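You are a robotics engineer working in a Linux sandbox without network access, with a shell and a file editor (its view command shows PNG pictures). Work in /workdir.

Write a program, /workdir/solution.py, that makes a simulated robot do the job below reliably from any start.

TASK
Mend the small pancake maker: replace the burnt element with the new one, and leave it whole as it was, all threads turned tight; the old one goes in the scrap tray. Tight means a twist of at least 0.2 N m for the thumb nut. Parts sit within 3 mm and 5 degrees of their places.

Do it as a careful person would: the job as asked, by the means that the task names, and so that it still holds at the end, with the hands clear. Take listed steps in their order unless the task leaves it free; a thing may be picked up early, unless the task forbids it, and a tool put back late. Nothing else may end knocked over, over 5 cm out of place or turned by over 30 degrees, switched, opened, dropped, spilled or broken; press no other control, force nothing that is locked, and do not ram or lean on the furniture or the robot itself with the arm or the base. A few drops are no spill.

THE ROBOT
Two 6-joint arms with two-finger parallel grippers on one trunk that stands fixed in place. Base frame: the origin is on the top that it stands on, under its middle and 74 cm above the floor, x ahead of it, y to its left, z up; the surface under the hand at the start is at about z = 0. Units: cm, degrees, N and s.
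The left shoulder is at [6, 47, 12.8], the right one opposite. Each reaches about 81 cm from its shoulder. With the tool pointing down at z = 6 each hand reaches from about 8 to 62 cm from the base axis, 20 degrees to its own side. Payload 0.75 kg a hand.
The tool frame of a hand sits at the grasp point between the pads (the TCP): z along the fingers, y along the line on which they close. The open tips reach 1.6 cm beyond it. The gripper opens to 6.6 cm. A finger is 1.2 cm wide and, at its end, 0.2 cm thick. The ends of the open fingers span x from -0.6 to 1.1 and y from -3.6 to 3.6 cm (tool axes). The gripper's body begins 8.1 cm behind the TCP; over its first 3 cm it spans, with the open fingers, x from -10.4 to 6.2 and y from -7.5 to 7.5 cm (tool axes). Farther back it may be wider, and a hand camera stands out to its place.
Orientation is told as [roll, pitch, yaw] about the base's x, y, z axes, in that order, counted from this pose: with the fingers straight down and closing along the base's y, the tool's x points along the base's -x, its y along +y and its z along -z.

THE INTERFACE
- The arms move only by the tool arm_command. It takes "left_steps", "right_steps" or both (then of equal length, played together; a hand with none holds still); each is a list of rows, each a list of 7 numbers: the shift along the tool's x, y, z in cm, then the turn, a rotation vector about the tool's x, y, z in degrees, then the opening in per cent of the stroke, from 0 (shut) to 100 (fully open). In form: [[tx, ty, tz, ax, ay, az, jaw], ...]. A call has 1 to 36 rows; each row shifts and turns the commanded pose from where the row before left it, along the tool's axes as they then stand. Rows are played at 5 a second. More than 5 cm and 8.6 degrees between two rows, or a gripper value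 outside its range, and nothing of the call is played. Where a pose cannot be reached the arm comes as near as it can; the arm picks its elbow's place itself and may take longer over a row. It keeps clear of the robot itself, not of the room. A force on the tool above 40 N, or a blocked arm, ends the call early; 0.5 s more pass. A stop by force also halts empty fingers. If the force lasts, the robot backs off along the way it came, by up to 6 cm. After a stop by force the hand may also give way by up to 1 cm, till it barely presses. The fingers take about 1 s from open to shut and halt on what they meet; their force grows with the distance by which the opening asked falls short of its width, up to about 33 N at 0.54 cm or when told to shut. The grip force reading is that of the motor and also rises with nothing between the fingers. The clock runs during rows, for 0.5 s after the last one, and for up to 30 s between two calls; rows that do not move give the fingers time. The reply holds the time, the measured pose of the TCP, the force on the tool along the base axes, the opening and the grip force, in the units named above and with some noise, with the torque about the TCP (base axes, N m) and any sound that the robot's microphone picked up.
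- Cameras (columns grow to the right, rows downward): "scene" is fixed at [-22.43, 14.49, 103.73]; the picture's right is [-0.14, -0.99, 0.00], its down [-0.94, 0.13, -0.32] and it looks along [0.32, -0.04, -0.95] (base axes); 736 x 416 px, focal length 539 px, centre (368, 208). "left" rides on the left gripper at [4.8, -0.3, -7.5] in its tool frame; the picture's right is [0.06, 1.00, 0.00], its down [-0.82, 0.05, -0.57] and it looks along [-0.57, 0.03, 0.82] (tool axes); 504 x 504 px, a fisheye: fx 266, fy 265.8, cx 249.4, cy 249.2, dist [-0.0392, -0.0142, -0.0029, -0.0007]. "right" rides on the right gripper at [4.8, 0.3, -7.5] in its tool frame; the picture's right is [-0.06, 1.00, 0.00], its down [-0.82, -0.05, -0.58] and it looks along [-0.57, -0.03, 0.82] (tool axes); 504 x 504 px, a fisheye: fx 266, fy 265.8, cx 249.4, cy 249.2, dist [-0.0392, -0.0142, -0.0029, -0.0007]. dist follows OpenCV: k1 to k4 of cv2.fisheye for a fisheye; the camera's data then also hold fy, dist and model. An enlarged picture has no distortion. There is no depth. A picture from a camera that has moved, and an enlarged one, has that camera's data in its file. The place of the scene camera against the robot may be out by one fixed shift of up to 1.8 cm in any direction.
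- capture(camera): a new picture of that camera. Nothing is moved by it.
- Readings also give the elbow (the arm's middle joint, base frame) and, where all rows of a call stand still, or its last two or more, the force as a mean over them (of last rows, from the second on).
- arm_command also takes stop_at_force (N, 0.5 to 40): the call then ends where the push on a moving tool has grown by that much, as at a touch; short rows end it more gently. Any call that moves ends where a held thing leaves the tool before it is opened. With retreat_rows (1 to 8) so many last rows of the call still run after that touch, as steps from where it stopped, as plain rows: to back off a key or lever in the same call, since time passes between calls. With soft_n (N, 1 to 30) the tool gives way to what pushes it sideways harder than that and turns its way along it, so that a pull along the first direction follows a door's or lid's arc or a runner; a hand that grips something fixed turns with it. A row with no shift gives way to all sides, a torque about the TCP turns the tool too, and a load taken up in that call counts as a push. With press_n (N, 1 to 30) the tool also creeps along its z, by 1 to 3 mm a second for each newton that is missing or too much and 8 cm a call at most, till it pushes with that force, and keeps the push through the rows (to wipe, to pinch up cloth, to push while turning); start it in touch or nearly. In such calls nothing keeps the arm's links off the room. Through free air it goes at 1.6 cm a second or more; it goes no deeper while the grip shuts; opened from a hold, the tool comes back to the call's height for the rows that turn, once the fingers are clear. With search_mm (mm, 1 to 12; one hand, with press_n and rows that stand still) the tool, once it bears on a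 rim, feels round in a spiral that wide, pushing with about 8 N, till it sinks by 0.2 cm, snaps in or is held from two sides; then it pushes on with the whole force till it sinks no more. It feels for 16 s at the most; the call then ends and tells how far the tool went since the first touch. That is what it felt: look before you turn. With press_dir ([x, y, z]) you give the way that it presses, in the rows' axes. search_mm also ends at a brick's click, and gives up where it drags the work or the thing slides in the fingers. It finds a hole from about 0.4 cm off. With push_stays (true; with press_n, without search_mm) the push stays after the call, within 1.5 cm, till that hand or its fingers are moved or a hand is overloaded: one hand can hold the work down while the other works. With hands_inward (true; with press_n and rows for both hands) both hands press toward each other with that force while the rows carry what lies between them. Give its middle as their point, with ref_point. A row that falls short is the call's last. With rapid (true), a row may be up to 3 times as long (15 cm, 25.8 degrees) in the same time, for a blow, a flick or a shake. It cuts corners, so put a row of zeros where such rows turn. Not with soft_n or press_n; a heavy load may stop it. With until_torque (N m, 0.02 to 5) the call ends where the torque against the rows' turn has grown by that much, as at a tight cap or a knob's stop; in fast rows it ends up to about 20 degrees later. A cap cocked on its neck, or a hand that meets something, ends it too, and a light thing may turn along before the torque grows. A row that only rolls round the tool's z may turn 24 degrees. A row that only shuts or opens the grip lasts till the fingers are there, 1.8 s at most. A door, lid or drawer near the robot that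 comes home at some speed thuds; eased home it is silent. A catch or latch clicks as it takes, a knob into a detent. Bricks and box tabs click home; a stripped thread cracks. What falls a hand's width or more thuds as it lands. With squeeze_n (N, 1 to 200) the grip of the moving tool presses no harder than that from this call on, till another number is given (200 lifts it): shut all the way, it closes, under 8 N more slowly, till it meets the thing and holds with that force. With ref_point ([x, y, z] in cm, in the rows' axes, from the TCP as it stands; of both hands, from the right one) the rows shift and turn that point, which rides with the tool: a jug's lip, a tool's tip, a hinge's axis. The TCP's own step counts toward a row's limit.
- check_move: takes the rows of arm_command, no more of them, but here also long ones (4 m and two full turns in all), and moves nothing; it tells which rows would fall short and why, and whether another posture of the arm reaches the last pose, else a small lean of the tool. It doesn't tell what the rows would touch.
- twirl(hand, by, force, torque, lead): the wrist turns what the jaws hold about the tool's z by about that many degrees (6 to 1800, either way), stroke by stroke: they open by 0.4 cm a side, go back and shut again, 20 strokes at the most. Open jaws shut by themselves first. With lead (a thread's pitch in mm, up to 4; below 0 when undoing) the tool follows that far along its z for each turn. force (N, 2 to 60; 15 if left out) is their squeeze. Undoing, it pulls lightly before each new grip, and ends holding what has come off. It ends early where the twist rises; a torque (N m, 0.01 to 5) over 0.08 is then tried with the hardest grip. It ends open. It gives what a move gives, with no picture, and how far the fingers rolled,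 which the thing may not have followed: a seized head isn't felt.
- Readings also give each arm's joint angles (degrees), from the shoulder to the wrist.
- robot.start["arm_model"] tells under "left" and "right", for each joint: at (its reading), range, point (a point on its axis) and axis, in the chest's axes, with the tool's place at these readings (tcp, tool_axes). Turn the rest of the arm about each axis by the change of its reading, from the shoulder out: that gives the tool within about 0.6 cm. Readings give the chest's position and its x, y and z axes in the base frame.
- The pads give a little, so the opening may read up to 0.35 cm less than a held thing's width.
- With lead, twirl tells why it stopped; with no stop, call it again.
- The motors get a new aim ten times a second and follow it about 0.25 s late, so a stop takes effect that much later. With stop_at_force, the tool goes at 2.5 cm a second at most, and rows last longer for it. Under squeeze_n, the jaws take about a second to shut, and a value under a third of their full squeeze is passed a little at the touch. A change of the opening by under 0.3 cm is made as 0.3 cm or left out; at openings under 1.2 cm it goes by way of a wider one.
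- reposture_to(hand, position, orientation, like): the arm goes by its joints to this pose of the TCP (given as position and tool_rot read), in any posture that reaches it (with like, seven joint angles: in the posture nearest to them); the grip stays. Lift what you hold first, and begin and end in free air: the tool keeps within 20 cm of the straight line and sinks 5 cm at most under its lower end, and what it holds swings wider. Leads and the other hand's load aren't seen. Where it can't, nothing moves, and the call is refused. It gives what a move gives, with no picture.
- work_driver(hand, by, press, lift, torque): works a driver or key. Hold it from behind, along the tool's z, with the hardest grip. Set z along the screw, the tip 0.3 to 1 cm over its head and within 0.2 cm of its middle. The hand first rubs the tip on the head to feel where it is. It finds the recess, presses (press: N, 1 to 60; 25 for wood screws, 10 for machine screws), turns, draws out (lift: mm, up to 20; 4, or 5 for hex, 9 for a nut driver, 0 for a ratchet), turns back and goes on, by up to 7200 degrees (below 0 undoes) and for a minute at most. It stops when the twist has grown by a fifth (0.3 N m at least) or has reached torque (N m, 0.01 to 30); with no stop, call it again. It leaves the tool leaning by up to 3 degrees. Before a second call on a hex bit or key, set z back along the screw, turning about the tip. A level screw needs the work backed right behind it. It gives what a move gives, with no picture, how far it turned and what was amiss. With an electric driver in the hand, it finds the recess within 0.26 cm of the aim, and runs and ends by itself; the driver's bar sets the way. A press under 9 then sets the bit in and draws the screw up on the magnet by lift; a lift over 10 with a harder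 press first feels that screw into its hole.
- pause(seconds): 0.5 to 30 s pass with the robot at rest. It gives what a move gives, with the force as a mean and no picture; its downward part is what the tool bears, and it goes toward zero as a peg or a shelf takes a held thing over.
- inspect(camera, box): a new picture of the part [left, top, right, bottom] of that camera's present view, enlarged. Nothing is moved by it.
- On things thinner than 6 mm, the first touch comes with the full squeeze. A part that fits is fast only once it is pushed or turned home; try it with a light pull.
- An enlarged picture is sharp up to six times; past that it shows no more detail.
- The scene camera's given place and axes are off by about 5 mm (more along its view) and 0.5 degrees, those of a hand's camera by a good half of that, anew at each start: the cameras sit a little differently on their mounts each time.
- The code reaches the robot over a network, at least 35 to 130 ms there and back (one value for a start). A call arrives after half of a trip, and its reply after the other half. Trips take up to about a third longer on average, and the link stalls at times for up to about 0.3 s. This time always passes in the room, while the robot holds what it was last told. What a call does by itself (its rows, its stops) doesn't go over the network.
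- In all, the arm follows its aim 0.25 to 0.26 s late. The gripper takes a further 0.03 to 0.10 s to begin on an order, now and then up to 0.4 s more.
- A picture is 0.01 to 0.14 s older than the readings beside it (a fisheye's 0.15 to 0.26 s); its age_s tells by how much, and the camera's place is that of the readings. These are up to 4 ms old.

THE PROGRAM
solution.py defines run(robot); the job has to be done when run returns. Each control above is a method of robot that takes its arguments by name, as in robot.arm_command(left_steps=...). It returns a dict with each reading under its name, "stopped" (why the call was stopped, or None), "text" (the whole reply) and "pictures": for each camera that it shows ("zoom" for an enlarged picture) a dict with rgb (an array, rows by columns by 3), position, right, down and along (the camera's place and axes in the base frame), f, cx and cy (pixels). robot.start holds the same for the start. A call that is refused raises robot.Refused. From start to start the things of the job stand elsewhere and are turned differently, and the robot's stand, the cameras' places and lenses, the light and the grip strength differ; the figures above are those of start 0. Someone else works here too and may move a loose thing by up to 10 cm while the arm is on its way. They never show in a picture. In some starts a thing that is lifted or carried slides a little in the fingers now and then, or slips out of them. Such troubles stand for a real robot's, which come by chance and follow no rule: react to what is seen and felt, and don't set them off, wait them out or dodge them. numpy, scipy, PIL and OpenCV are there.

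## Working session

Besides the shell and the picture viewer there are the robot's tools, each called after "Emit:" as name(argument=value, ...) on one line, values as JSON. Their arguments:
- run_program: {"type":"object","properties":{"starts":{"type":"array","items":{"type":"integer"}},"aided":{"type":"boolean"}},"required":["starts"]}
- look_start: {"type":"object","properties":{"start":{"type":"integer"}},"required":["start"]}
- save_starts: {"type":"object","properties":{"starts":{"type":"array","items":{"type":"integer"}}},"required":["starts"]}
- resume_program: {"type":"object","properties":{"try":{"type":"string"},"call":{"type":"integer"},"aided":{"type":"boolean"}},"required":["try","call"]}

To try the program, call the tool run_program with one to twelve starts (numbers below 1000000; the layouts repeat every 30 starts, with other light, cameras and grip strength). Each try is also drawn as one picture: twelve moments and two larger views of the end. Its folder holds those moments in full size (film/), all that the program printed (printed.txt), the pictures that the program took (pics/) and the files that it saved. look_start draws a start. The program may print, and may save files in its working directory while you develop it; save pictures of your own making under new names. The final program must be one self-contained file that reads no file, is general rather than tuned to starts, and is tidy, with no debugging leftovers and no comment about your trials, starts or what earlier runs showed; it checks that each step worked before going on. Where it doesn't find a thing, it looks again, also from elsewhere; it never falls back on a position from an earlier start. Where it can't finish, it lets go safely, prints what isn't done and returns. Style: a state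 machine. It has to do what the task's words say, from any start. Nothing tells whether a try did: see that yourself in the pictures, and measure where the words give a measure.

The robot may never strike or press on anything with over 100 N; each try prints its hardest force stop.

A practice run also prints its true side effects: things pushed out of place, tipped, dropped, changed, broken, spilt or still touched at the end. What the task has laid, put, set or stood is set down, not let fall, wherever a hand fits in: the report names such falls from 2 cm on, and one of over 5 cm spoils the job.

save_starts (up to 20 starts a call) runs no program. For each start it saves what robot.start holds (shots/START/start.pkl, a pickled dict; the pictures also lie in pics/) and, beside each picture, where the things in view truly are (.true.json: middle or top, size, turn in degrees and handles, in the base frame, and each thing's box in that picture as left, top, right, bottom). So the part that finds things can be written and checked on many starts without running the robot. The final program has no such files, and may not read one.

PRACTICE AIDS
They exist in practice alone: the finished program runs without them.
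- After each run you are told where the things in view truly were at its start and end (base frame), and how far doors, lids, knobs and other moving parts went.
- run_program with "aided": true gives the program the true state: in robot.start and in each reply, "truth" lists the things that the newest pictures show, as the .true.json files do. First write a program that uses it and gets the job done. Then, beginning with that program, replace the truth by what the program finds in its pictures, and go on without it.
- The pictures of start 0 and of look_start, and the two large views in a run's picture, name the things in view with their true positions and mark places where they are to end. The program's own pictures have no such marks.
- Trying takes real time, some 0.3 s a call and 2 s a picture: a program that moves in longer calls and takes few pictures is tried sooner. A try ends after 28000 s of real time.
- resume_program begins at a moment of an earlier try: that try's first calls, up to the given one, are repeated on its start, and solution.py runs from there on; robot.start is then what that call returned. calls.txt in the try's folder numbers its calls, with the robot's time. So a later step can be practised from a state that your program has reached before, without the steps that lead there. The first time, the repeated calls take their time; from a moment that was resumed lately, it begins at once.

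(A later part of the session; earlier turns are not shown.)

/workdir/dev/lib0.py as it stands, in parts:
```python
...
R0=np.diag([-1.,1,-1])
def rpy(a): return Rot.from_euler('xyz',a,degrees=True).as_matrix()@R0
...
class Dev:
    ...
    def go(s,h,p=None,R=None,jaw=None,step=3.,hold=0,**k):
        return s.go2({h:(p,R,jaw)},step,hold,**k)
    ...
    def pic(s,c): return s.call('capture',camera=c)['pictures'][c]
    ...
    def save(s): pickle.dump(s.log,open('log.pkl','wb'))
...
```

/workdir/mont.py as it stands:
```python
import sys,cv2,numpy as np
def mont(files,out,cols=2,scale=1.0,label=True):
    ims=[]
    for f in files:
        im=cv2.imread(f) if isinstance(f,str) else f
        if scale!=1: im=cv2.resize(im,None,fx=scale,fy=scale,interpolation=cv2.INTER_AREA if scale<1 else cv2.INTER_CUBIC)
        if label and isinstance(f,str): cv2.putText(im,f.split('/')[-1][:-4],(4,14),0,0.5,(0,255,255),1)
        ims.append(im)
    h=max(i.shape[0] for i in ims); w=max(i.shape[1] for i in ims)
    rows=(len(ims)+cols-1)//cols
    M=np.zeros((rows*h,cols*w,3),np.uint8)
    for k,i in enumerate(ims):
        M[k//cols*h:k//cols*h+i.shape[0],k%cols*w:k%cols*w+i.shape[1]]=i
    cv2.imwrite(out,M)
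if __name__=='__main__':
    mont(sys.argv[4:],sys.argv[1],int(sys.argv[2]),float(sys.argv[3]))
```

View /workdir/pics/m.png

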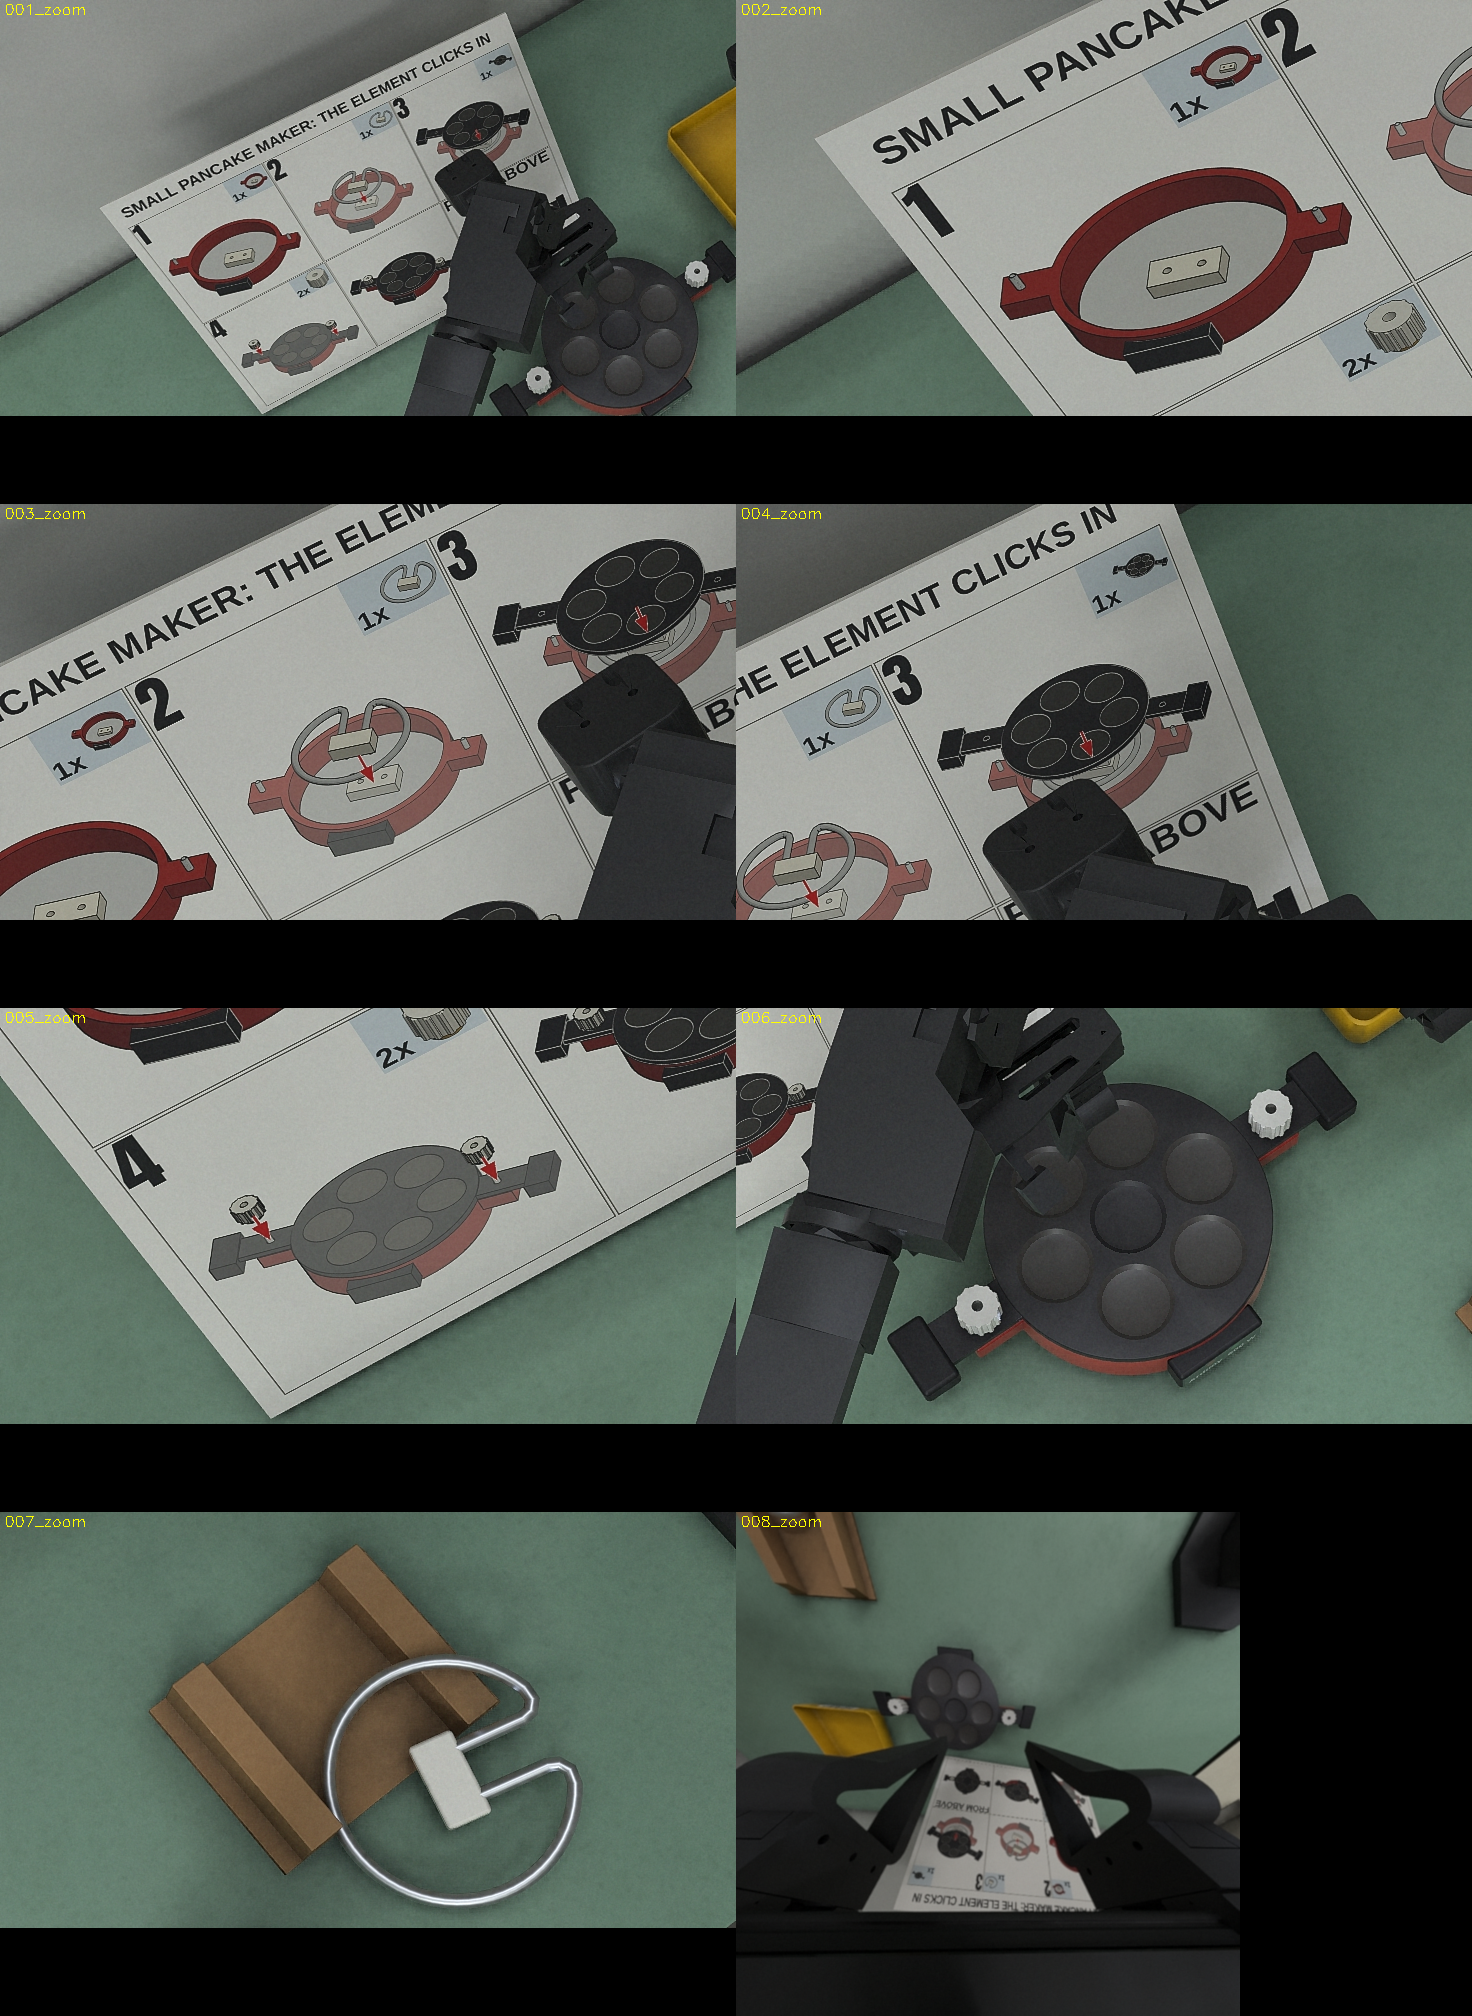

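```bash
cd /workdir; python3 mont.py pics/m.png 3 1 runs/005_start6/pics/0{09,11,12,15,17,18,20,21,24,25,31,32}_*.png; cat runs/005_start6/pics/0{12,18,21,25,32}_zoom.json
```

```text
{"position": [27.26, 0.04, 29.02], "right": [0.0536, 0.9985, 0.0089], "down": [0.8134, -0.0489, 0.5795], "along": [0.5791, -0.0238, -0.8149], "f": 520.9, "cx": 250.0, "cy": 433.3, "age_s": 0.232}{"position": [27.25, -10.17, 20.07], "right": [0.0608, 0.9981, -0.0137], "down": [0.8208, -0.0421, 0.5696], "along": [0.568, -0.046, -0.8217], "f": 1249.4, "cx": 248.6, "cy": 499.9, "age_s": 0.237}{"position": [27.19, -10.31, 18.78], "right": [0.0604, 0.9982, -0.0008], "down": [0.8156, -0.0488, 0.5766], "along": [0.5754, -0.0355, -0.8171], "f": 880.2, "cx": 249.5, "cy": 360.4, "age_s": 0.252}{"position": [27.19, -10.32, 18.76], "right": [0.0606, 0.9982, -0.0012], "down": [0.8158, -0.0488, 0.5764], "along": [0.5752, -0.0359, -0.8172], "f": 905.8, "cx": 249.4, "cy": 248.7, "age_s": 0.236}{"position": [31.76, -20.85, 18.21], "right": [-0.9981, 0.0614, 0.008], "down": [0.0553, 0.8233, 0.5648], "along": [0.0281, 0.5642, -0.8252], "f": 545.8, "cx": 250.1, "cy": 115.6, "age_s": 0.237}
```

View /workdir/pics/m.png

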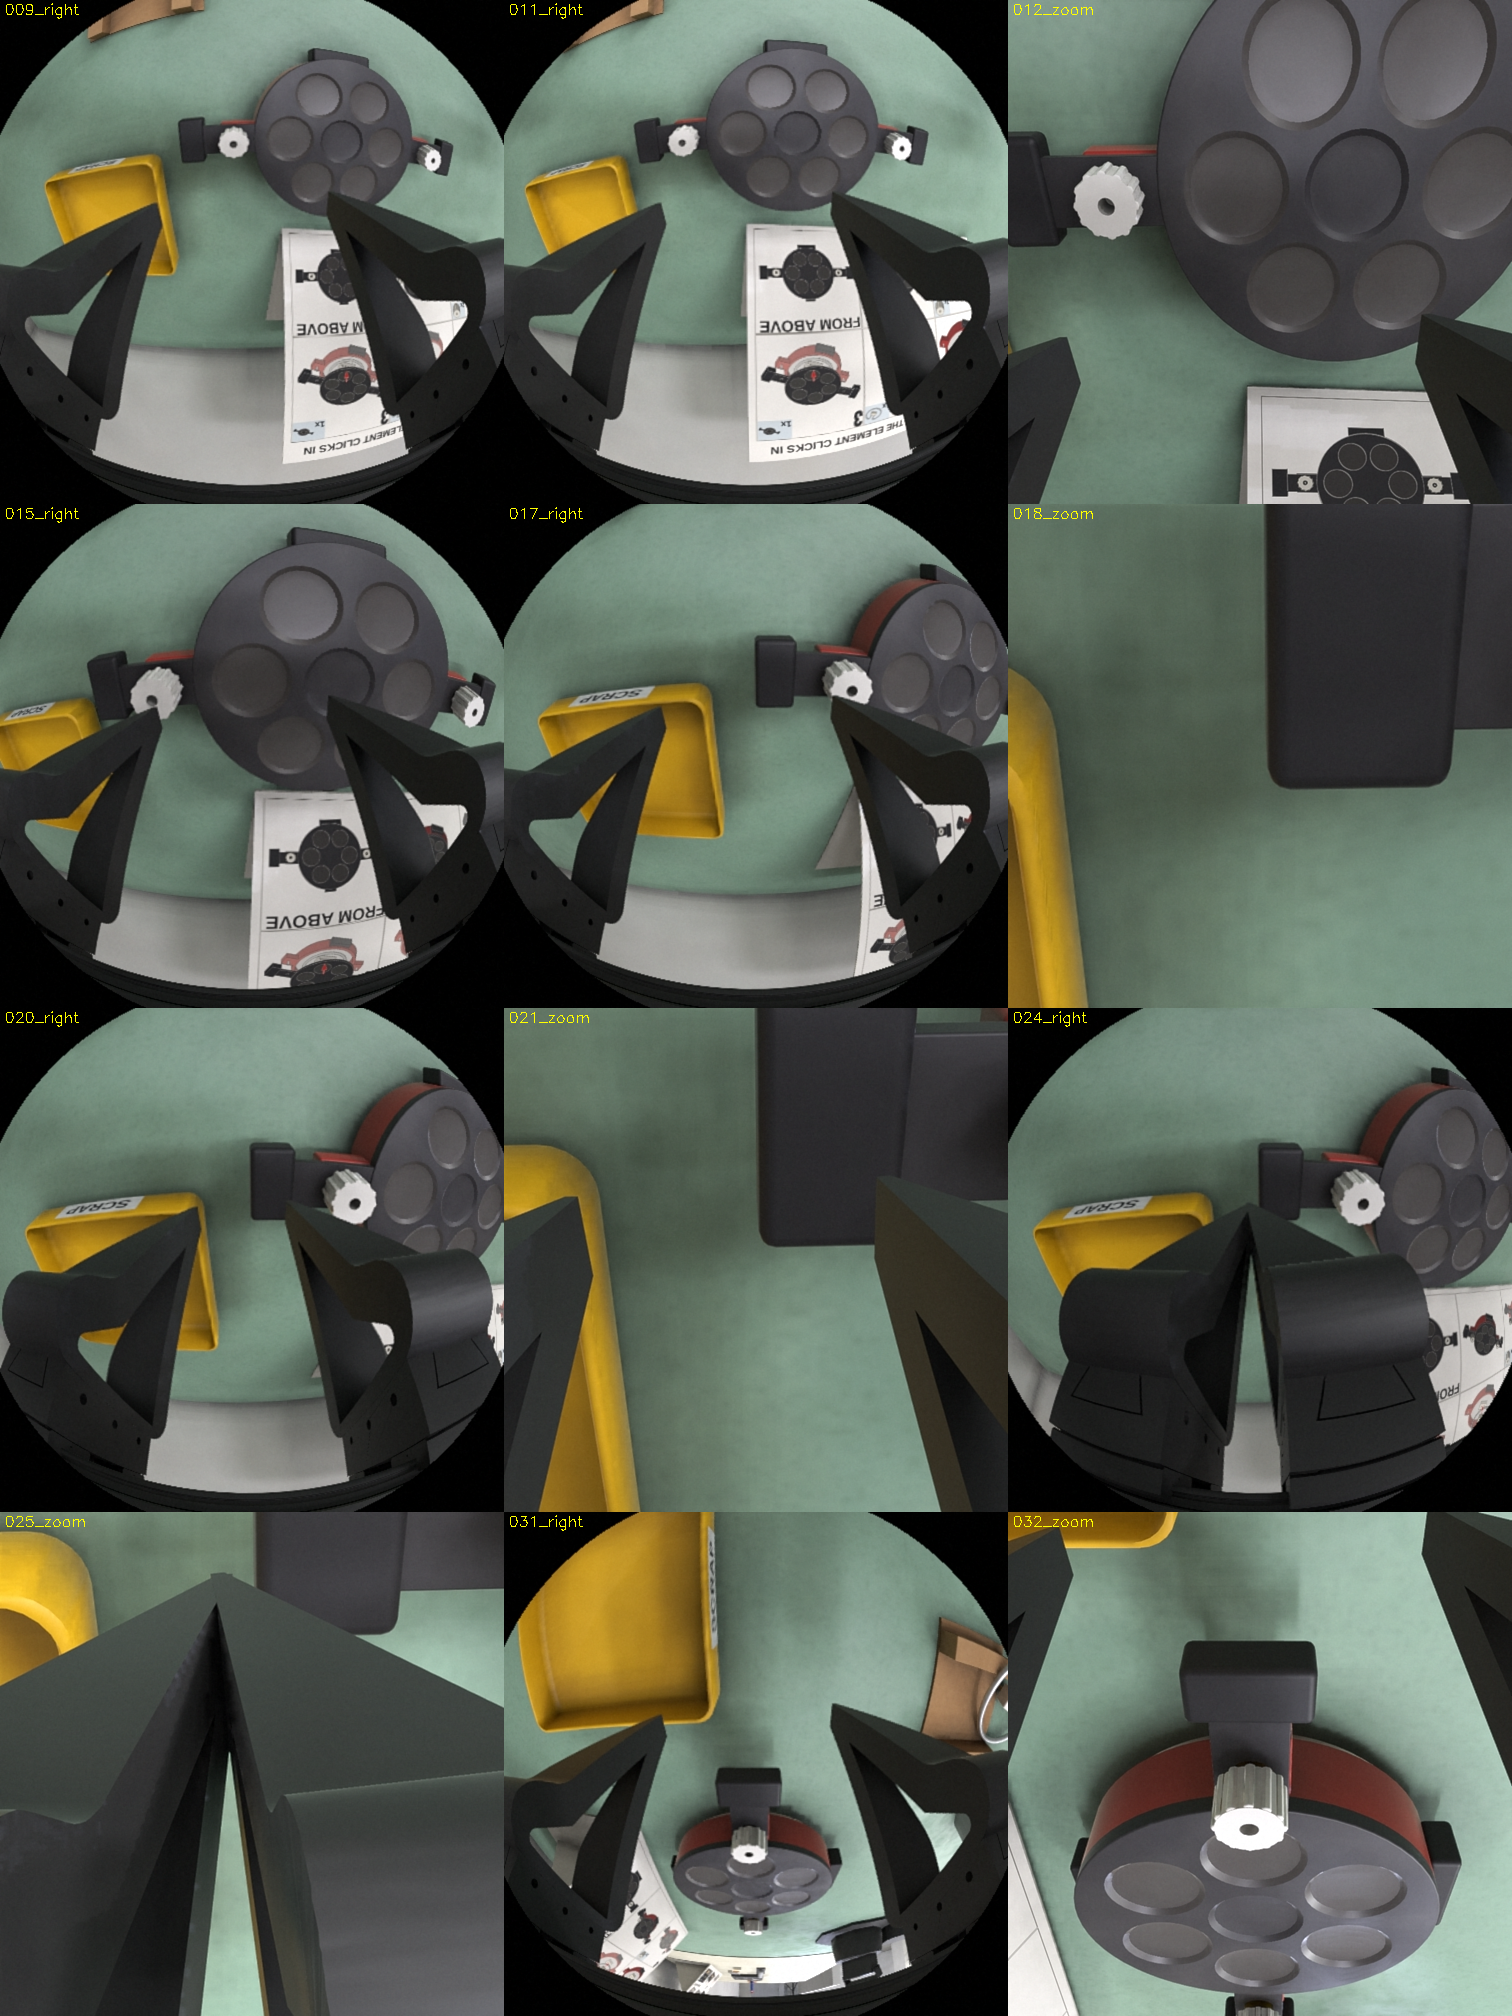

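```bash
cd /workdir; cat > solution.py <<'E'
import sys; sys.path.insert(0,'/workdir/dev')
from lib0 import *
def run(robot):
    d=Dev(robot)
    pickle.dump(robot.start,open('start.pkl','wb'))
    rng=np.random.default_rng(0)
    d.go('right',[22,-28,22],[0,0,0])
    C=np.array([27,11,0.])
    for p,r in [([0,0,20],[0,0,0]),([0,0,12],[0,0,0]),([0,10.4,12],[0,0,0]),([0,10.4,10],[0,0,-60]),([0,12,12],[0,0,-90]),([-5,5,13],[0,0,-45]),([-8,0,10],[0,0,0]),([-4,0,14],[0,-20,0]),([-8,0,10],[0,-20,0]),([0,-2,14],[-15,0,0]),([0,0,14],[0,0,45]),([0,3,14],[0,0,-135]),([0,3,14],[0,0,-180]),([0,3,14],[0,0,-90]),([0,5,14],[0,0,0])]:
        d.go('left',C+p,r,hold=2); d.pic('left')
    p=d.cmd['left'][0].copy()
    for ax in range(3):
        for sg,n in ((1,6),(-1,12),(1,6)):
            for i in range(n):
                p[ax]+=sg*0.25; d.go('left',p)
    for i in range(30):
        d.go('left',p+rng.uniform(-3,3,3),rng.uniform(-6,6,3),hold=int(rng.integers(0,3)))
    d.go('left',p,[0,0,0],hold=2);d.pic('left')
    d.go('left',jaw=50,hold=2);d.pic('left')
    d.go('left',jaw=0,hold=2);d.pic('left')
    d.save()
E
```

```text
(no output)
```

Emit:
run_program(starts=[18])

```text
start 18: the program ran to its end; ended at 136 s after 139 calls; force stops 0; side effects: none; picture: runs/006_start18/film.png
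truly, at the start (base frame, cm): well plate middle [27.0, 11.0, 4.2], turned -90.0 degrees; new element middle [6.7, -22.5, 1.5], turned -59.0 degrees; thumb nut middle [27.0, 21.4, 6.0], turned -90.0 degrees; thumb nut middle [27.0, 0.6, 6.0], turned -90.0 degrees; scrap tray top [37.0, -16.5, 0.4], turned -90.0 degrees; leaflet middle [51.8, 19.7, 13.3], turned -84.0 degrees; scrap tray middle [37.0, -16.5, 1.8], turned -90.0 degrees; card insert middle [20.0, -16.0, 1.4], turned -90.0 degrees; small pancake maker middle [26.8, 11.0, 2.9], turned -90.0 degrees
truly, at the end (base frame, cm): well plate middle [27.0, 11.0, 4.2], turned -90.0 degrees; new element middle [6.7, -22.5, 1.5], turned -59.0 degrees; thumb nut middle [27.0, 21.4, 6.0], turned -90.0 degrees; thumb nut middle [27.0, 0.6, 6.0], turned -90.0 degrees; scrap tray top [37.0, -16.5, 0.4], turned -90.0 degrees; small pancake maker middle [26.8, 11.0, 2.9], turned -90.0 degrees; card insert middle [20.0, -16.0, 1.4], turned -90.0 degrees; leaflet middle [51.8, 19.7, 13.3], turned -84.0 degrees; scrap tray middle [37.0, -16.5, 1.8], turned -90.0 degrees
, 0.5] M[0.1, 0.0, -0.03] op6.6 g0.1  
#122 arm_command t=117.7 left p[24.51, 17.93, 11.11] r[-1.0, -1.3, 5.3] cmd[24.4  18.05 11.4 ] [-1.87 -0.84  5.59] F[1.9, -3.2, 0.1] M[0.06, 0.03, 0.0] op6.6 g0.0  
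#123 arm_command t=119.1 left p[25.44, 14.67, 16.3] r[-3.2, -5.0, -2.4] cmd[25.55 14.45 16.33] [-3.29 -4.51 -2.54] F[-0.9, 2.7, -0.3] M[-0.13, 0.02, 0.03] op6.6 g0.1  
#124 arm_command t=120.1 left p[27.39, 16.45, 15.94] r[0.7, -3.1, -1.2] cmd[27.52 16.32 15.86] [ 0.73 -2.54 -1.05] F[-1.4, 3.1, -1.7] M[-0.13, -0.05, 0.01] op6.6 g0.0  
#125 arm_command t=121.5 left p[27.9, 18.67, 13.31] r[1.0, 0.7, 3.9] cmd[27.76 18.75 13.22] [0.63 1.13 4.18] F[1.0, -1.5, 0.3] M[0.13, 0.02, -0.04] op6.6 g0.0  
#126 arm_command t=122.8 left p[24.92, 15.62, 15.75] r[-4.0, 3.7, -1.0] cmd[24.87 15.44 16.46] [-5.48  3.87 -1.02] F[0.4, -1.1, -2.1] M[-0.02, -0.1, -0.03] op6.6 g0.1  
#127 arm_command t=124.2 left p[24.12, 15.04, 11.86] r[1.6, -3.4, 2.2] cmd[24.06 15.19 11.47] [ 1.83 -2.71  2.43] F[0.3, 0.1, 1.5] M[0.05, 0.09, 0.02] op6.6 g0.1  
#128 arm_command t=125.4 left p[29.56, 13.92, 16.18] r[-5.1, -2.0, -0.8] cmd[29.66 13.76 16.19] [-5.29 -1.43 -0.84] F[-2.3, 2.6, -1.3] M[-0.06, -0.08, 0.01] op6.6 g0.1  
#129 arm_command t=126.5 left p[29.99, 17.54, 13.02] r[-2.8, 3.8, 4.5] cmd[29.86 17.65 12.85] [-2.76  4.36  4.58] F[0.1, -1.1, 1.2] M[0.11, 0.07, -0.01] op6.6 g0.1  
#130 arm_command t=127.5 left p[26.93, 15.19, 16.11] r[-1.2, -3.5, 4.1] cmd[27.06 15.07 16.97] [-2.21 -3.81  4.56] F[0.2, -0.2, -2.0] M[-0.09, 0.0, 0.02] op6.6 g0.1  
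#131 arm_command t=128.9 left p[27.81, 18.84, 16.58] r[2.9, 3.8, -3.0] cmd[28.01 18.75 16.55] [ 2.98  4.33 -3.03] F[-2.4, 2.1, -1.7] M[-0.05, -0.11, 0.01] op6.6 g0.1  
#132 arm_command t=130.1 left p[24.91, 16.92, 14.97] r[-3.4, -1.2, 4.6] cmd[24.85 17.02 15.29] [-4.   -1.25  4.92] F[1.4, -3.9, 0.5] M[0.04, 0.08, 0.02] op6.6 g0.1  
#133 arm_command t=131.2 left p[27.35, 14.27, 14.15] r[0.3, -5.4, 5.6] cmd[27.47 14.16 14.16] [ 0.28 -4.93  5.78] F[-2.1, 3.3, -0.3] M[-0.13, -0.03, 0.03] op6.6 g0.2  
#134 arm_command t=132.4 left p[27.1, 15.79, 13.58] r[0.7, -0.4, 0.1] cmd[27. 16. 14.] [0. 0. 0.] F[2.5, -3.5, -0.3] M[-0.05, -0.08, -0.01] op6.6 g0.0  
#136 arm_command t=134.1 left p[27.08, 15.81, 13.59] r[0.7, -0.4, 0.1] cmd[27. 16. 14.] [0. 0. 0.] F[1.6, -2.9, 0.1] M[0.01, -0.06, -0.03] op3.29 g0.1  
#138 arm_command t=135.7 left p[27.06, 15.83, 13.59] r[0.7, -0.3, 0.1] cmd[27. 16. 14.] [0. 0. 0.] F[2.2, -3.3, 0.1] M[-0.02, -0.08, -0.01] op0.0 g25.9
```

```bash
cd /workdir; cat > dev/kin.py <<'E'
import numpy as np
from scipy.spatial.transform import Rotation as Rot
IDX=[0,1,3,4,5,6]
class Kin:
    def __init__(s,m,chest=(0,0,12.8)):
        s.at=np.array(m['at'])[IDX]; s.pt=np.array(m['point'])[IDX]+chest; ax=np.array(m['axis'])[IDX]; s.ax=ax/np.linalg.norm(ax,axis=1)[:,None]
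        s.tcp=np.array(m['tcp'])+chest; u,_,v=np.linalg.svd(np.array(m['tool_axes']).T); s.R=u@v
        s.rng=np.array(m['range'])[IDX]
    def fk(s,q,jac=False):
        R=np.eye(3);t=np.zeros(3);A=[];P=[]
        Rs=Rot.from_rotvec(s.ax*np.radians(q-s.at)[:,None]).as_matrix()
        for i in range(6):
            A.append(R@s.ax[i]);P.append(R@s.pt[i]+t)
            t=t+R@(s.pt[i]-Rs[i]@s.pt[i]);R=R@Rs[i]
        p=R@s.tcp+t
        if not jac: return p,R@s.R
        A=np.array(A);P=np.array(P)
        return p,R@s.R,np.vstack([np.cross(A,p-P).T,A.T])
    def ik(s,p,R,q):
        q=np.array(q,float)
        for i in range(40):
            p1,R1,J=s.fk(q,True)
            e=np.r_[p-p1,Rot.from_matrix(R@R1.T).as_rotvec()]
            if np.abs(e).max()<1e-5:break
            dq=np.degrees(np.linalg.solve(J,e)); q+=dq*min(1,20/np.abs(dq).max())
        return q
E
cat > dev/a1.py <<'E'
import sys; sys.path.insert(0,'/workdir/dev')
from lib0 import *; from kin import *
run='runs/006_start18'
L=pickle.load(open(run+'/log.pkl','rb')); S=pickle.load(open(run+'/start.pkl','rb'))
K=Kin(S['arm_model']['left'])
p0=np.array(S['left_position']);Rs=rpy(S['left_tool_rot']);print(p0,S['left_tool_rot'],K.fk(K.at)[0])
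prev=None
for n,name,k,r,c in L:
    if name!='arm_command' or 'left_steps' not in k: continue
    q=np.array(r['left_joint angles'])[IDX]
    pm,Rm=np.array(r['left_position']),rpy(r['left_tool_rot'])
    qm=K.ik(pm,Rm,q)
    pc,Rc=c['left']
    # true command: starts at level orientation
    D=R0@Rs.T
    pc2=p0+D@(pc-p0);Rc2=D@Rc
    qc=K.ik(pc2,Rc2,q)
    if prev is not None and (n<70 or n>108): print(n,'fkerr',K.fk(q)[0]-pm,'dq',qm-prev,'err',qc-qm, 'dp',pc2-pm)
    prev=qm
E
python3 dev/a1.py
```

```text
[38.28 23.07 22.24] [0.5, 0.7, -0.2] [38.27 23.07 22.25]
4 fkerr [-0.01  0.01  0.  ] dq [ -0.06   2.36  11.24  -0.01 -14.4    0.03] err [-0.19  0.46  0.4   0.05 -0.94 -0.1 ] dp [ 0.17 -0.05 -0.53]
6 fkerr [-0.02  0.01 -0.06] dq [ -9.2  -14.22  20.19   0.    -4.95  -8.97] err [-0.05 -0.52  0.44  0.18 -1.08 -0.22] dp [ 0.07 -0.13  0.09]
8 fkerr [-0.   -0.02  0.04] dq [ -0.09   0.6    2.08   0.06  -3.75 -59.89] err [ 0.03  0.48  0.59  0.07 -1.16 -0.29] dp [-0.   -0.06 -0.56]
10 fkerr [-0.02 -0.03  0.04] dq [ -1.74  -2.62   0.33  -0.01   3.05 -32.25] err [-0.03 -0.67  0.58  0.09 -0.77  0.14] dp [-0.03  0.02  0.09]
12 fkerr [ 0.01  0.02 -0.02] dq [13.84  3.81 -7.02 -0.28  3.29 58.81] err [ 0.03  0.25 -0.05  0.22 -1.05  0.26] dp [ 0.1  -0.39 -0.13]
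14 fkerr [-0.03 -0.02 -0.03] dq [ 7.45  7.92 -4.14  0.01 -3.69 52.59] err [-0.04  0.39 -0.31  0.12 -0.99  0.12] dp [ 0.15 -0.48 -0.11]
16 fkerr [ 0.03 -0.    0.01] dq [  4.16  -2.19  -0.96 -20.51   0.04  11.23] err [-0.06 -0.8  -0.44 -0.42 -0.56  0.62] dp [ 0.24 -0.36  0.83]
18 fkerr [ 0.03  0.04 -0.02] dq [ 5.91  0.03  5.89 -1.67 -4.95  8.92] err [ 0.03  0.63  0.08 -0.38 -0.78  0.72] dp [ 0.07 -0.21 -0.42]
20 fkerr [-0.01 -0.01 -0.04] dq [-22.84   1.25 -10.53  31.11  -1.11 -36.12] err [-0.    0.25 -0.15  0.52 -1.01 -0.41] dp [ 0.12 -0.43 -0.  ]
22 fkerr [-0.03  0.01  0.01] dq [ 2.32  4.78 -7.93 -8.77 15.58 50.39] err [ 0.03  0.05  0.02  0.13 -0.99  0.2 ] dp [ 0.11 -0.32 -0.05]
24 fkerr [0.03 0.05 0.02] dq [  -1.91   -3.41    5.75   -0.26   -1.67 -181.62] err [-0.26 -1.2   0.79  0.33 -1.15 -0.34] dp [0.05 0.04 0.42]
26 fkerr [ 0.03  0.02 -0.01] dq [ -0.07  -0.22   0.26   0.    -0.18 -45.18] err [-0.18 -1.    0.55  0.33 -1.01 -0.16] dp [ 0.04 -0.05  0.4 ]
28 fkerr [ 0.    0.02 -0.02] dq [-0.15 -0.12  0.2   0.13  0.16 89.22] err [-0.04 -0.86  0.33  0.22 -1.1   0.6 ] dp [ 0.07 -0.2   0.42]
30 fkerr [-0.03 -0.02 -0.01] dq [-1.58 -2.61  3.44  0.01 -1.   88.23] err [-0.11 -1.29  0.94  0.3  -1.14  0.71] dp [-0.07  0.06  0.38]
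32 fkerr [-0.   -0.03 -0.  ] dq [-0.32 -0.06  0.1   0.09  0.02 -0.05] err [-0.11 -0.98  0.51  0.22 -1.08  0.44] dp [ 0.06 -0.09  0.39]
33 fkerr [-0.02 -0.01 -0.02] dq [-0.3   0.04 -0.09 -0.    0.05 -0.3 ] err [-0.12 -0.77  0.27  0.23 -1.05  0.42] dp [ 0.13 -0.18  0.37]
34 fkerr [-0.   -0.   -0.04] dq [-0.25 -0.04 -0.19 -0.03  0.09 -0.15] err [-0.18 -0.47  0.12  0.26 -1.05  0.25] dp [ 0.2  -0.23  0.25]
35 fkerr [-0.01  0.01 -0.06] dq [-0.32  0.02 -0.36  0.06  0.26 -0.34] err [-0.17 -0.24  0.14  0.21 -1.23  0.28] dp [ 0.24 -0.27  0.09]
36 fkerr [ 0.02  0.   -0.02] dq [-0.28  0.01 -0.33  0.01 -0.04 -0.28] err [-0.19  0.01  0.13  0.2  -1.1   0.26] dp [ 0.24 -0.23 -0.07]
37 fkerr [ 0.   -0.02 -0.  ] dq [-0.3   0.21 -0.37 -0.08  0.1  -0.37] err [-0.2   0.07  0.15  0.29 -1.12  0.32] dp [ 0.22 -0.24 -0.12]
38 fkerr [-0.02  0.01 -0.01] dq [ 0.   -0.   -0.01  0.    0.02 -0.  ] err [ 0.1  -0.19  0.51  0.29 -1.22  0.63] dp [-0.03 -0.24 -0.13]
39 fkerr [ 0.04  0.04 -0.02] dq [ 0.25  0.09 -0.14  0.08  0.11  0.23] err [ 0.16 -0.54  1.    0.2  -1.42  0.71] dp [-0.14 -0.1  -0.14]
40 fkerr [ 0.03 -0.01 -0.02] dq [ 0.39 -0.07  0.19 -0.06 -0.04  0.4 ] err [ 0.09 -0.72  1.14  0.25 -1.46  0.62] dp [-0.15 -0.03 -0.1 ]
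41 fkerr [ 0.02  0.01 -0.03] dq [ 0.26 -0.02  0.5   0.08 -0.06  0.24] err [ 0.14 -0.96  0.98  0.17 -1.48  0.7 ] dp [-0.11 -0.1   0.14]
42 fkerr [-0.02  0.02 -0.01] dq [ 0.28  0.01  0.32 -0.03 -0.11  0.29] err [ 0.18 -1.23  0.99  0.2  -1.45  0.73] dp [-0.15 -0.1   0.31]
43 fkerr [ 0.05 -0.02 -0.02] dq [ 0.23 -0.24  0.34  0.03  0.04  0.23] err [ 0.26 -1.24  0.98  0.17 -1.57  0.82] dp [-0.16 -0.16  0.32]
44 fkerr [ 0.   -0.03 -0.03] dq [ 0.47 -0.2   0.29 -0.08 -0.14  0.5 ] err [ 0.1  -1.28  1.02  0.24 -1.51  0.65] dp [-0.12 -0.08  0.32]
45 fkerr [ 0.05 -0.01 -0.01] dq [ 0.24 -0.4   0.44  0.06 -0.12  0.23] err [ 0.18 -1.13  0.9   0.17 -1.47  0.74] dp [-0.12 -0.13  0.28]
46 fkerr [ 0.03 -0.    0.02] dq [ 0.47 -0.25  0.28  0.01 -0.03  0.47] err [ 0.04 -1.13  0.94  0.16 -1.51  0.6 ] dp [-0.04 -0.07  0.26]
47 fkerr [ 0.    0.01 -0.05] dq [ 0.28 -0.25  0.33  0.   -0.07  0.28] err [ 0.08 -1.11  0.93  0.15 -1.5   0.65] dp [-0.06 -0.1   0.25]
48 fkerr [ 0.02 -0.02 -0.  ] dq [ 0.3  -0.19  0.38  0.   -0.19  0.3 ] err [ 0.12 -1.17  0.86  0.14 -1.38  0.68] dp [-0.08 -0.1   0.32]
49 fkerr [0.03 0.04 0.  ] dq [ 0.26 -0.21  0.2   0.    0.02  0.26] err [ 0.19 -1.19  0.97  0.13 -1.47  0.76] dp [-0.13 -0.1   0.28]
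50 fkerr [0.03 0.04 0.  ] dq [0. 0. 0. 0. 0. 0.] err [-0.14 -0.95  0.66  0.14 -1.4   0.42] dp [ 0.12 -0.1   0.28]
51 fkerr [ 0.02  0.03 -0.01] dq [-0.33  0.   -0.02 -0.    0.02 -0.23] err [-0.15 -0.71  0.37  0.14 -1.35  0.32] dp [ 0.19 -0.21  0.27]
52 fkerr [ 0.    0.03 -0.03] dq [-0.2  -0.02 -0.11 -0.03 -0.01 -0.19] err [-0.27 -0.45  0.17  0.18 -1.27  0.18] dp [ 0.29 -0.23  0.21]
53 fkerr [ 0.03  0.04 -0.01] dq [-0.36 -0.05 -0.2  -0.01 -0.12 -0.35] err [-0.24 -0.16  0.05  0.19 -1.08  0.21] dp [ 0.27 -0.24  0.08]
54 fkerr [ 0.02  0.03 -0.02] dq [-0.42  0.04 -0.47  0.03  0.21 -0.43] err [-0.14  0.04  0.2   0.17 -1.21  0.32] dp [ 0.21 -0.25 -0.13]
55 fkerr [-0.03 -0.01 -0.05] dq [-0.25  0.11 -0.04 -0.   -0.07 -0.25] err [-0.21  0.18 -0.08  0.18 -1.07  0.25] dp [ 0.3  -0.3  -0.07]
56 fkerr [ 0.02  0.02 -0.06] dq [-0.21  0.05 -0.18 -0.    0.13 -0.21] err [-0.21 -0.24  0.59  0.18 -1.31  0.24] dp [ 0.16 -0.09 -0.14]
57 fkerr [-0.01 -0.04 -0.01] dq [-0.19 -0.04  0.16 -0.   -0.11 -0.29] err [-0.24 -0.57  0.91  0.19 -1.31  0.31] dp [ 0.07  0.06 -0.09]
58 fkerr [-0.04 -0.01  0.01] dq [-0.32  0.05  0.33  0.02  0.11 -0.22] err [-0.14 -0.99  1.06  0.17 -1.53  0.32] dp [0.02 0.03 0.11]
59 fkerr [ 0.01 -0.04 -0.01] dq [-0.15 -0.15  0.56 -0.04 -0.18 -0.14] err [-0.21 -1.21  0.98  0.21 -1.45  0.24] dp [0.05 0.04 0.29]
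60 fkerr [ 0.03 -0.02  0.02] dq [-0.15 -0.32  0.48 -0.   -0.15 -0.15] err [-0.29 -1.25  0.97  0.22 -1.4   0.16] dp [0.08 0.08 0.31]
61 fkerr [ 0.02 -0.02 -0.03] dq [-0.31 -0.38  0.49 -0.01 -0.11 -0.31] err [-0.21 -1.24  0.94  0.22 -1.39  0.24] dp [0.04 0.04 0.31]
62 fkerr [ 0.03 -0.03  0.03] dq [ 0.   -0.02  0.03  0.   -0.01  0.  ] err [ 0.02 -0.85  0.44  0.22 -1.28  0.46] dp [ 0.05 -0.22  0.31]
63 fkerr [-0.01 -0.03  0.  ] dq [ 0.14  0.02 -0.09  0.    0.07  0.04] err [ 0.1  -0.5   0.07  0.22 -1.25  0.65] dp [ 0.11 -0.4   0.29]
64 fkerr [0.01 0.03 0.03] dq [ 0.36  0.03 -0.59  0.05 -0.03  0.35] err [-0.04 -0.17  0.18  0.16 -1.12  0.52] dp [ 0.14 -0.26  0.02]
65 fkerr [-0.01 -0.03 -0.04] dq [ 0.11 -0.02 -0.3   0.03  0.09  0.09] err [ 0.08  0.22  0.    0.13 -1.1   0.65] dp [ 0.14 -0.37 -0.14]
66 fkerr [-0.02 -0.01 -0.  ] dq [ 0.1   0.46 -0.59  0.    0.13  0.1 ] err [ 0.19  0.13  0.11  0.12 -1.12  0.76] dp [ 0.06 -0.37 -0.14]
67 fkerr [0.02 0.01 0.04] dq [ 0.26  0.37 -0.52  0.    0.15  0.26] err [ 0.14  0.13  0.15  0.12 -1.16  0.72] dp [ 0.08 -0.35 -0.15]
68 fkerr [ 0.01  0.01 -0.04] dq [ 0.19  0.42 -0.54  0.    0.12  0.18] err [ 0.17  0.08  0.2   0.12 -1.17  0.74] dp [ 0.05 -0.34 -0.15]
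69 fkerr [ 0.02 -0.03  0.05] dq [ 0.31  0.33 -0.27 -0.06  0.02  0.33] err [ 0.07  0.13 -0.03  0.17 -1.07  0.63] dp [ 0.13 -0.38 -0.07]
109 fkerr [ 0.01  0.   -0.02] dq [ 2.63  1.71  0.5   3.51 -3.42  7.95] err [-0.05  0.39  0.66  0.34 -1.29  0.47] dp [ 0.02 -0.15 -0.59]
110 fkerr [ 0.01  0.   -0.02] dq [ 5.82 -2.8   5.31 -6.22 -3.82  1.41] err [ 0.02 -0.97  0.69 -0.1  -1.13  0.48] dp [ 0.03 -0.03  0.28]
111 fkerr [ 0.   -0.    0.02] dq [-0.5   1.73 -0.18  2.56  2.81 -3.04] err [-0.2   0.37 -0.16  0.22 -0.64 -0.11] dp [ 0.21 -0.22 -0.18]
112 fkerr [ 0.03  0.02 -0.05] dq [-2.55  2.27 -6.16  1.19 -4.57  3.44] err [-0.29  0.29 -0.15  0.4  -1.26  0.11] dp [ 0.37 -0.37 -0.1 ]
113 fkerr [-0.02  0.   -0.03] dq [ 3.13 -5.89 10.11  1.91 -3.43 -3.2 ] err [ 0.03 -0.85  0.84  0.53 -1.46 -0.04] dp [-0.11 -0.16  0.16]
114 fkerr [0.04 0.02 0.03] dq [ -0.15   1.68 -11.49  -6.53   8.75   5.48] err [ 0.02  0.32 -0.24 -0.22 -0.78  0.46] dp [ 0.26 -0.31 -0.06]
115 fkerr [-0.03  0.01 -0.01] dq [-4.84 -3.59 10.22  4.92 -2.3  -1.56] err [-0.01 -0.64  0.39  0.1  -1.07  0.29] dp [ 0.08 -0.15  0.2 ]
116 fkerr [-0.03 -0.    0.03] dq [ -0.06   5.77 -11.08  -1.3    4.67  -1.97] err [-0.2   0.53 -0.58 -0.06 -0.44 -0.06] dp [ 0.39 -0.26 -0.06]
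117 fkerr [-0.01  0.05  0.03] dq [-2.22 -4.17  4.15  4.27 -1.6  -1.5 ] err [-0.25 -0.96  0.74  0.42 -1.06 -0.16] dp [0.01 0.03 0.26]
118 fkerr [0.01 0.02 0.03] dq [  4.09  13.64 -18.36  -4.2   14.16  -4.37] err [-0.08  0.26 -0.3   0.1  -0.48 -0.11] dp [ 0.2  -0.23 -0.06]
119 fkerr [ 0.04 -0.    0.01] dq [ -5.96 -10.88  20.38   4.26 -16.81   1.78] err [-0.13 -1.19  0.82  0.41 -1.22  0.3 ] dp [-0.03 -0.03  0.38]
120 fkerr [ 0.02  0.04 -0.06] dq [ 12.68  -0.44   0.61 -11.94   1.79  14.2 ] err [ 0.02 -0.29  0.35 -0.35 -0.67  0.5 ] dp [ 0.12 -0.01  0.02]
121 fkerr [ 0.01 -0.   -0.01] dq [-1.92 -0.28  5.78  5.36 -4.43 -0.96] err [-0.3  -0.87  0.61  0.51 -1.03 -0.32] dp [ 0.04 -0.03  0.23]
122 fkerr [-0.01  0.01 -0.03] dq [-1.69 -4.11  4.38  1.36 -5.12 -2.07] err [-0.3  -0.87  0.75  0.52 -1.25 -0.02] dp [ 0.04 -0.03  0.17]
123 fkerr [ 0.    0.   -0.05] dq [  2.39   0.5  -10.83  -1.88   6.46  -5.04] err [-0.11  0.35 -0.3   0.11 -0.65 -0.05] dp [ 0.22 -0.32 -0.05]
124 fkerr [-0.01 -0.01 -0.06] dq [-3.74  1.98 -1.91 -0.38  4.11 -2.38] err [-0.18  0.34 -0.13  0.13 -0.67  0.18] dp [ 0.23 -0.22 -0.15]
125 fkerr [-0.01  0.02  0.02] dq [-4.3   0.13  4.99  3.06 -2.73  0.07] err [-0.13 -0.43  0.9   0.34 -1.37  0.25] dp [-0.01 -0.03 -0.18]
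126 fkerr [-0.02 -0.01 -0.01] dq [ 3.73 -1.26 -3.09  5.47  2.03 -2.35] err [-0.2  -1.    0.12  0.74 -1.03 -0.19] dp [ 0.05 -0.28  0.61]
127 fkerr [ 0.01  0.06 -0.04] dq [ 6.48  3.02  3.83 -9.49 -5.72 12.3 ] err [-0.22  0.25  0.67  0.12 -1.17  0.26] dp [ 0.1   0.01 -0.49]
128 fkerr [ 0.02  0.03 -0.03] dq [ -8.67   1.54 -10.51   5.53   3.66 -13.56] err [-0.18  0.2  -0.19  0.32 -0.63 -0.11] dp [ 0.21 -0.24 -0.01]
129 fkerr [-0.04 -0.   -0.03] dq [-5.45  0.01  6.17  3.4  -0.79 -1.08] err [-0.13 -0.18  0.69  0.27 -0.99 -0.02] dp [ 0.    0.   -0.22]
130 fkerr [-0.04 -0.02 -0.02] dq [ 9.62 -3.04 -2.23 -7.55  2.45 11.18] err [-0.04 -0.89 -0.35 -0.18 -0.57  0.62] dp [ 0.23 -0.21  0.79]
131 fkerr [ 0.   -0.01 -0.01] dq [ -6.27   0.06  -0.94   3.55   8.26 -14.18] err [-0.24  0.34 -0.24  0.1  -0.52 -0.1 ] dp [ 0.28 -0.18 -0.11]
132 fkerr [-0.02 -0.04  0.04] dq [  5.83  -4.72   8.89  -0.37 -12.43  13.46] err [ 0.02 -0.89  0.7  -0.13 -1.17  0.56] dp [ 0.04 -0.01  0.21]
133 fkerr [0.02 0.02 0.01] dq [ 1.9   7.76 -8.02 -5.81  1.88  4.59] err [-0.2   0.23 -0.2   0.07 -0.62  0.22] dp [ 0.25 -0.21 -0.05]
134 fkerr [-0.01  0.02 -0.06] dq [-3.13 -0.73  1.92  4.5   1.12 -9.89] err [-0.34 -1.03  0.66  0.44 -0.8  -0.36] dp [0.03 0.1  0.35]
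136 fkerr [ 0.01  0.   -0.01] dq [ 0.01 -0.06  0.05  0.    0.    0.01] err [-0.35 -0.98  0.61  0.44 -0.8  -0.37] dp [0.05 0.08 0.34]
138 fkerr [ 0.   -0.04 -0.01] dq [-0.04 -0.02  0.02  0.09  0.05 -0.06] err [-0.31 -0.96  0.59  0.35 -0.85 -0.31] dp [0.07 0.06 0.34]
```

```bash
cd /workdir; cat > dev/lib1.py <<'E'
import numpy as np, pickle, math, os
from scipy.spatial.transform import Rotation as Rot
from kin import *
np.set_printoptions(precision=2,suppress=True,linewidth=200)
R0=np.diag([-1.,1,-1])
def rpy(a): return Rot.from_euler('xyz',a,degrees=True).as_matrix()@R0
def to_rpy(R): return Rot.from_matrix(R@R0).as_euler('xyz',degrees=True)
PLAY=np.array([.15,.66,.45,.15,.18,.25])
H=('left','right')
class Dev:
    def __init__(s,robot,start=None):
        s.r=robot; s.last=robot.start; s.n=0; s.log=[]
        if 'arm_model' in robot.start: pickle.dump(robot.start,open('start.pkl','wb')); m=robot.start['arm_model']
        else: m=pickle.load(open('/workdir/shots/0/start.pkl','rb'))['arm_model']
        if 'left_position' not in s.last: s.last=robot.pause(seconds=0.5)
        s.K={h:Kin(m[h]) for h in H}
        s.play={h:np.zeros(6) for h in H}
        s.jaw={h:(100 if s.last[h+'_grip_force']<3 and s.last[h+'_opening']>6.4 else s.last[h+'_opening']/6.6*100 if s.last[h+'_grip_force']<3 else 0) for h in H}
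    def pose(s,h): return np.array(s.last[h+'_position'],float),rpy(s.last[h+'_tool_rot'])
    def q(s,h): return s.K[h].ik(*s.pose(h),np.array(s.last[h+'_joint angles'])[IDX])
    def call(s,name,show=None,**k):
        r=getattr(s.r,name)(**k); s.n+=1
        if 'left_position' in r: s.last=r
        s.log.append((s.n,name,k,r,dict(s.last,pictures=None)))
        extra=[l for l in r['text'].split('\n') if not l.startswith(('left_','right_','chest','t:','left joints','right joints'))]
        for h in (show or []):
            print(f"#{s.n} {name[:5]} t={r.get('t')} {h[0]} p{r[h+'_position']} r{r[h+'_tool_rot']} F{r[h+'_ft_force']} M{r[h+'_moment']} op{r[h+'_opening']} g{r[h+'_grip_force']}", r['stopped'] or '',extra or '')
        return r
    def rows(s,a,b,jaw,n):
        (p0,Ra),(p,R)=a,b; rv=Rot.from_matrix(Ra.T@R).as_rotvec(); out=[]
        for i in range(n):
            Ri=Ra@Rot.from_rotvec(rv*i/n).as_matrix()
            out.append([*map(float,Ri.T@(p-p0)/n),*map(float,np.degrees(rv)/n),float(jaw)])
        return out
    def go(s,h,p=None,R=None,jaw=None,**k): return s.go2({h:(p,R,jaw)},**k)
    def go2(s,T,step=3.,hold=0,comp=True,show=True,**k):
        P={};n=1
        for h,(p,R,j) in T.items():
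            pm,Rm=s.pose(h); q=s.q(h)
            p=pm if p is None else np.array(p,float); R=Rm if R is None else (rpy(R) if np.ndim(R)==1 else R)
            if j is not None: s.jaw[h]=j
            qt=q
            rv=Rot.from_matrix(Rm.T@R).as_rotvec()
            for u in (.25,.5,.75,1): qt=s.K[h].ik(pm+(p-pm)*u,Rm@Rot.from_rotvec(rv*u).as_matrix(),qt)
            dq=qt-q
            new=np.where(np.abs(dq)>0.04,np.sign(dq)*PLAY,s.play[h]) if comp else s.play[h]
            a=s.K[h].fk(q+s.play[h]); b=s.K[h].fk(qt+new)
            n=max(n,math.ceil(np.linalg.norm(b[0]-a[0])/step),math.ceil(np.degrees(Rot.from_matrix(a[1].T@b[1]).magnitude())/8))
            P[h]=(a,b,q,qt+new)
        args={h+'_steps':s.rows(a,b,s.jaw[h],n)+[[0,0,0,0,0,0,float(s.jaw[h])]]*hold for h,(a,b,_,_) in P.items()}
        r=s.call('arm_command',show=list(T) if show else None,**args,**k)
        for h,(a,b,q,qc) in P.items():
            q1=s.q(h)
            s.play[h]=np.where(np.abs(q1-q)>.25,np.sign(q1-q)*PLAY,np.clip(qc-q1,-PLAY,PLAY))
            if r['stopped']: s.play[h]=np.zeros(6)
        return r
    def fine(s,h,p,R,jaw=None,tol=.07,n=4,**k):
        R=rpy(R) if np.ndim(R)==1 else R
        for i in range(n):
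            r=s.go(h,p,R,jaw,**k); pm,Rm=s.pose(h)
            if np.linalg.norm(pm-p)<tol and np.degrees(Rot.from_matrix(Rm.T@R).magnitude())<.5: break
        return r
    def raw(s,h,rows,**k):
        s.jaw[h]=rows[-1][6]
        return s.call('arm_command',show=[h],**{h+'_steps':[list(map(float,r)) for r in rows]},**k)
    def grip(s,h,j,n=1,**k): return s.raw(h,[[0,0,0,0,0,0,j]]*n,**k)
    def pic(s,c): return s.call('capture',camera=c)['pictures'][c]
    def zoom(s,c,box): return s.call('inspect',camera=c,box=[int(b) for b in box])['pictures']['zoom']
    def save(s): pickle.dump(s.log,open('log.pkl','wb'))
    def tr(s,r,*names):
        for t in r.get('truth',[]):
            if 'centre' in t and any(n in t['name'] for n in names): print('   truth',t['name'],t['centre'],t['yaw'],t['tilt'],t['size'])
E
cat > solution.py <<'E'
import sys; sys.path.insert(0,'/workdir/dev')
from lib1 import *
def run(robot):
    d=Dev(robot)
    try:
        d.go('right',[22,-22,22],[0,0,0])
        h='left';N=np.array([27,21.4,0])
        d.fine(h,N+[0,0,11],[0,0,0],jaw=70); d.pic(h)
        d.fine(h,N+[0,0,7.3],[0,0,0]); d.pic(h); d.zoom(h,[170,130,330,290])
        d.grip(h,0,squeeze_n=15); d.pic(h); d.zoom(h,[170,130,330,290])
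        for i in range(4):
            r=d.call('twirl',show=[h],hand=h,by=-720,force=20,lead=-1.0,torque=1.0)
            d.tr(d.call('capture',camera='scene'),'nut','maker'); d.pic(h)
            if r[h+'_grip_force']>5: break
    finally: d.save()
E
```

```text
(no output)
```

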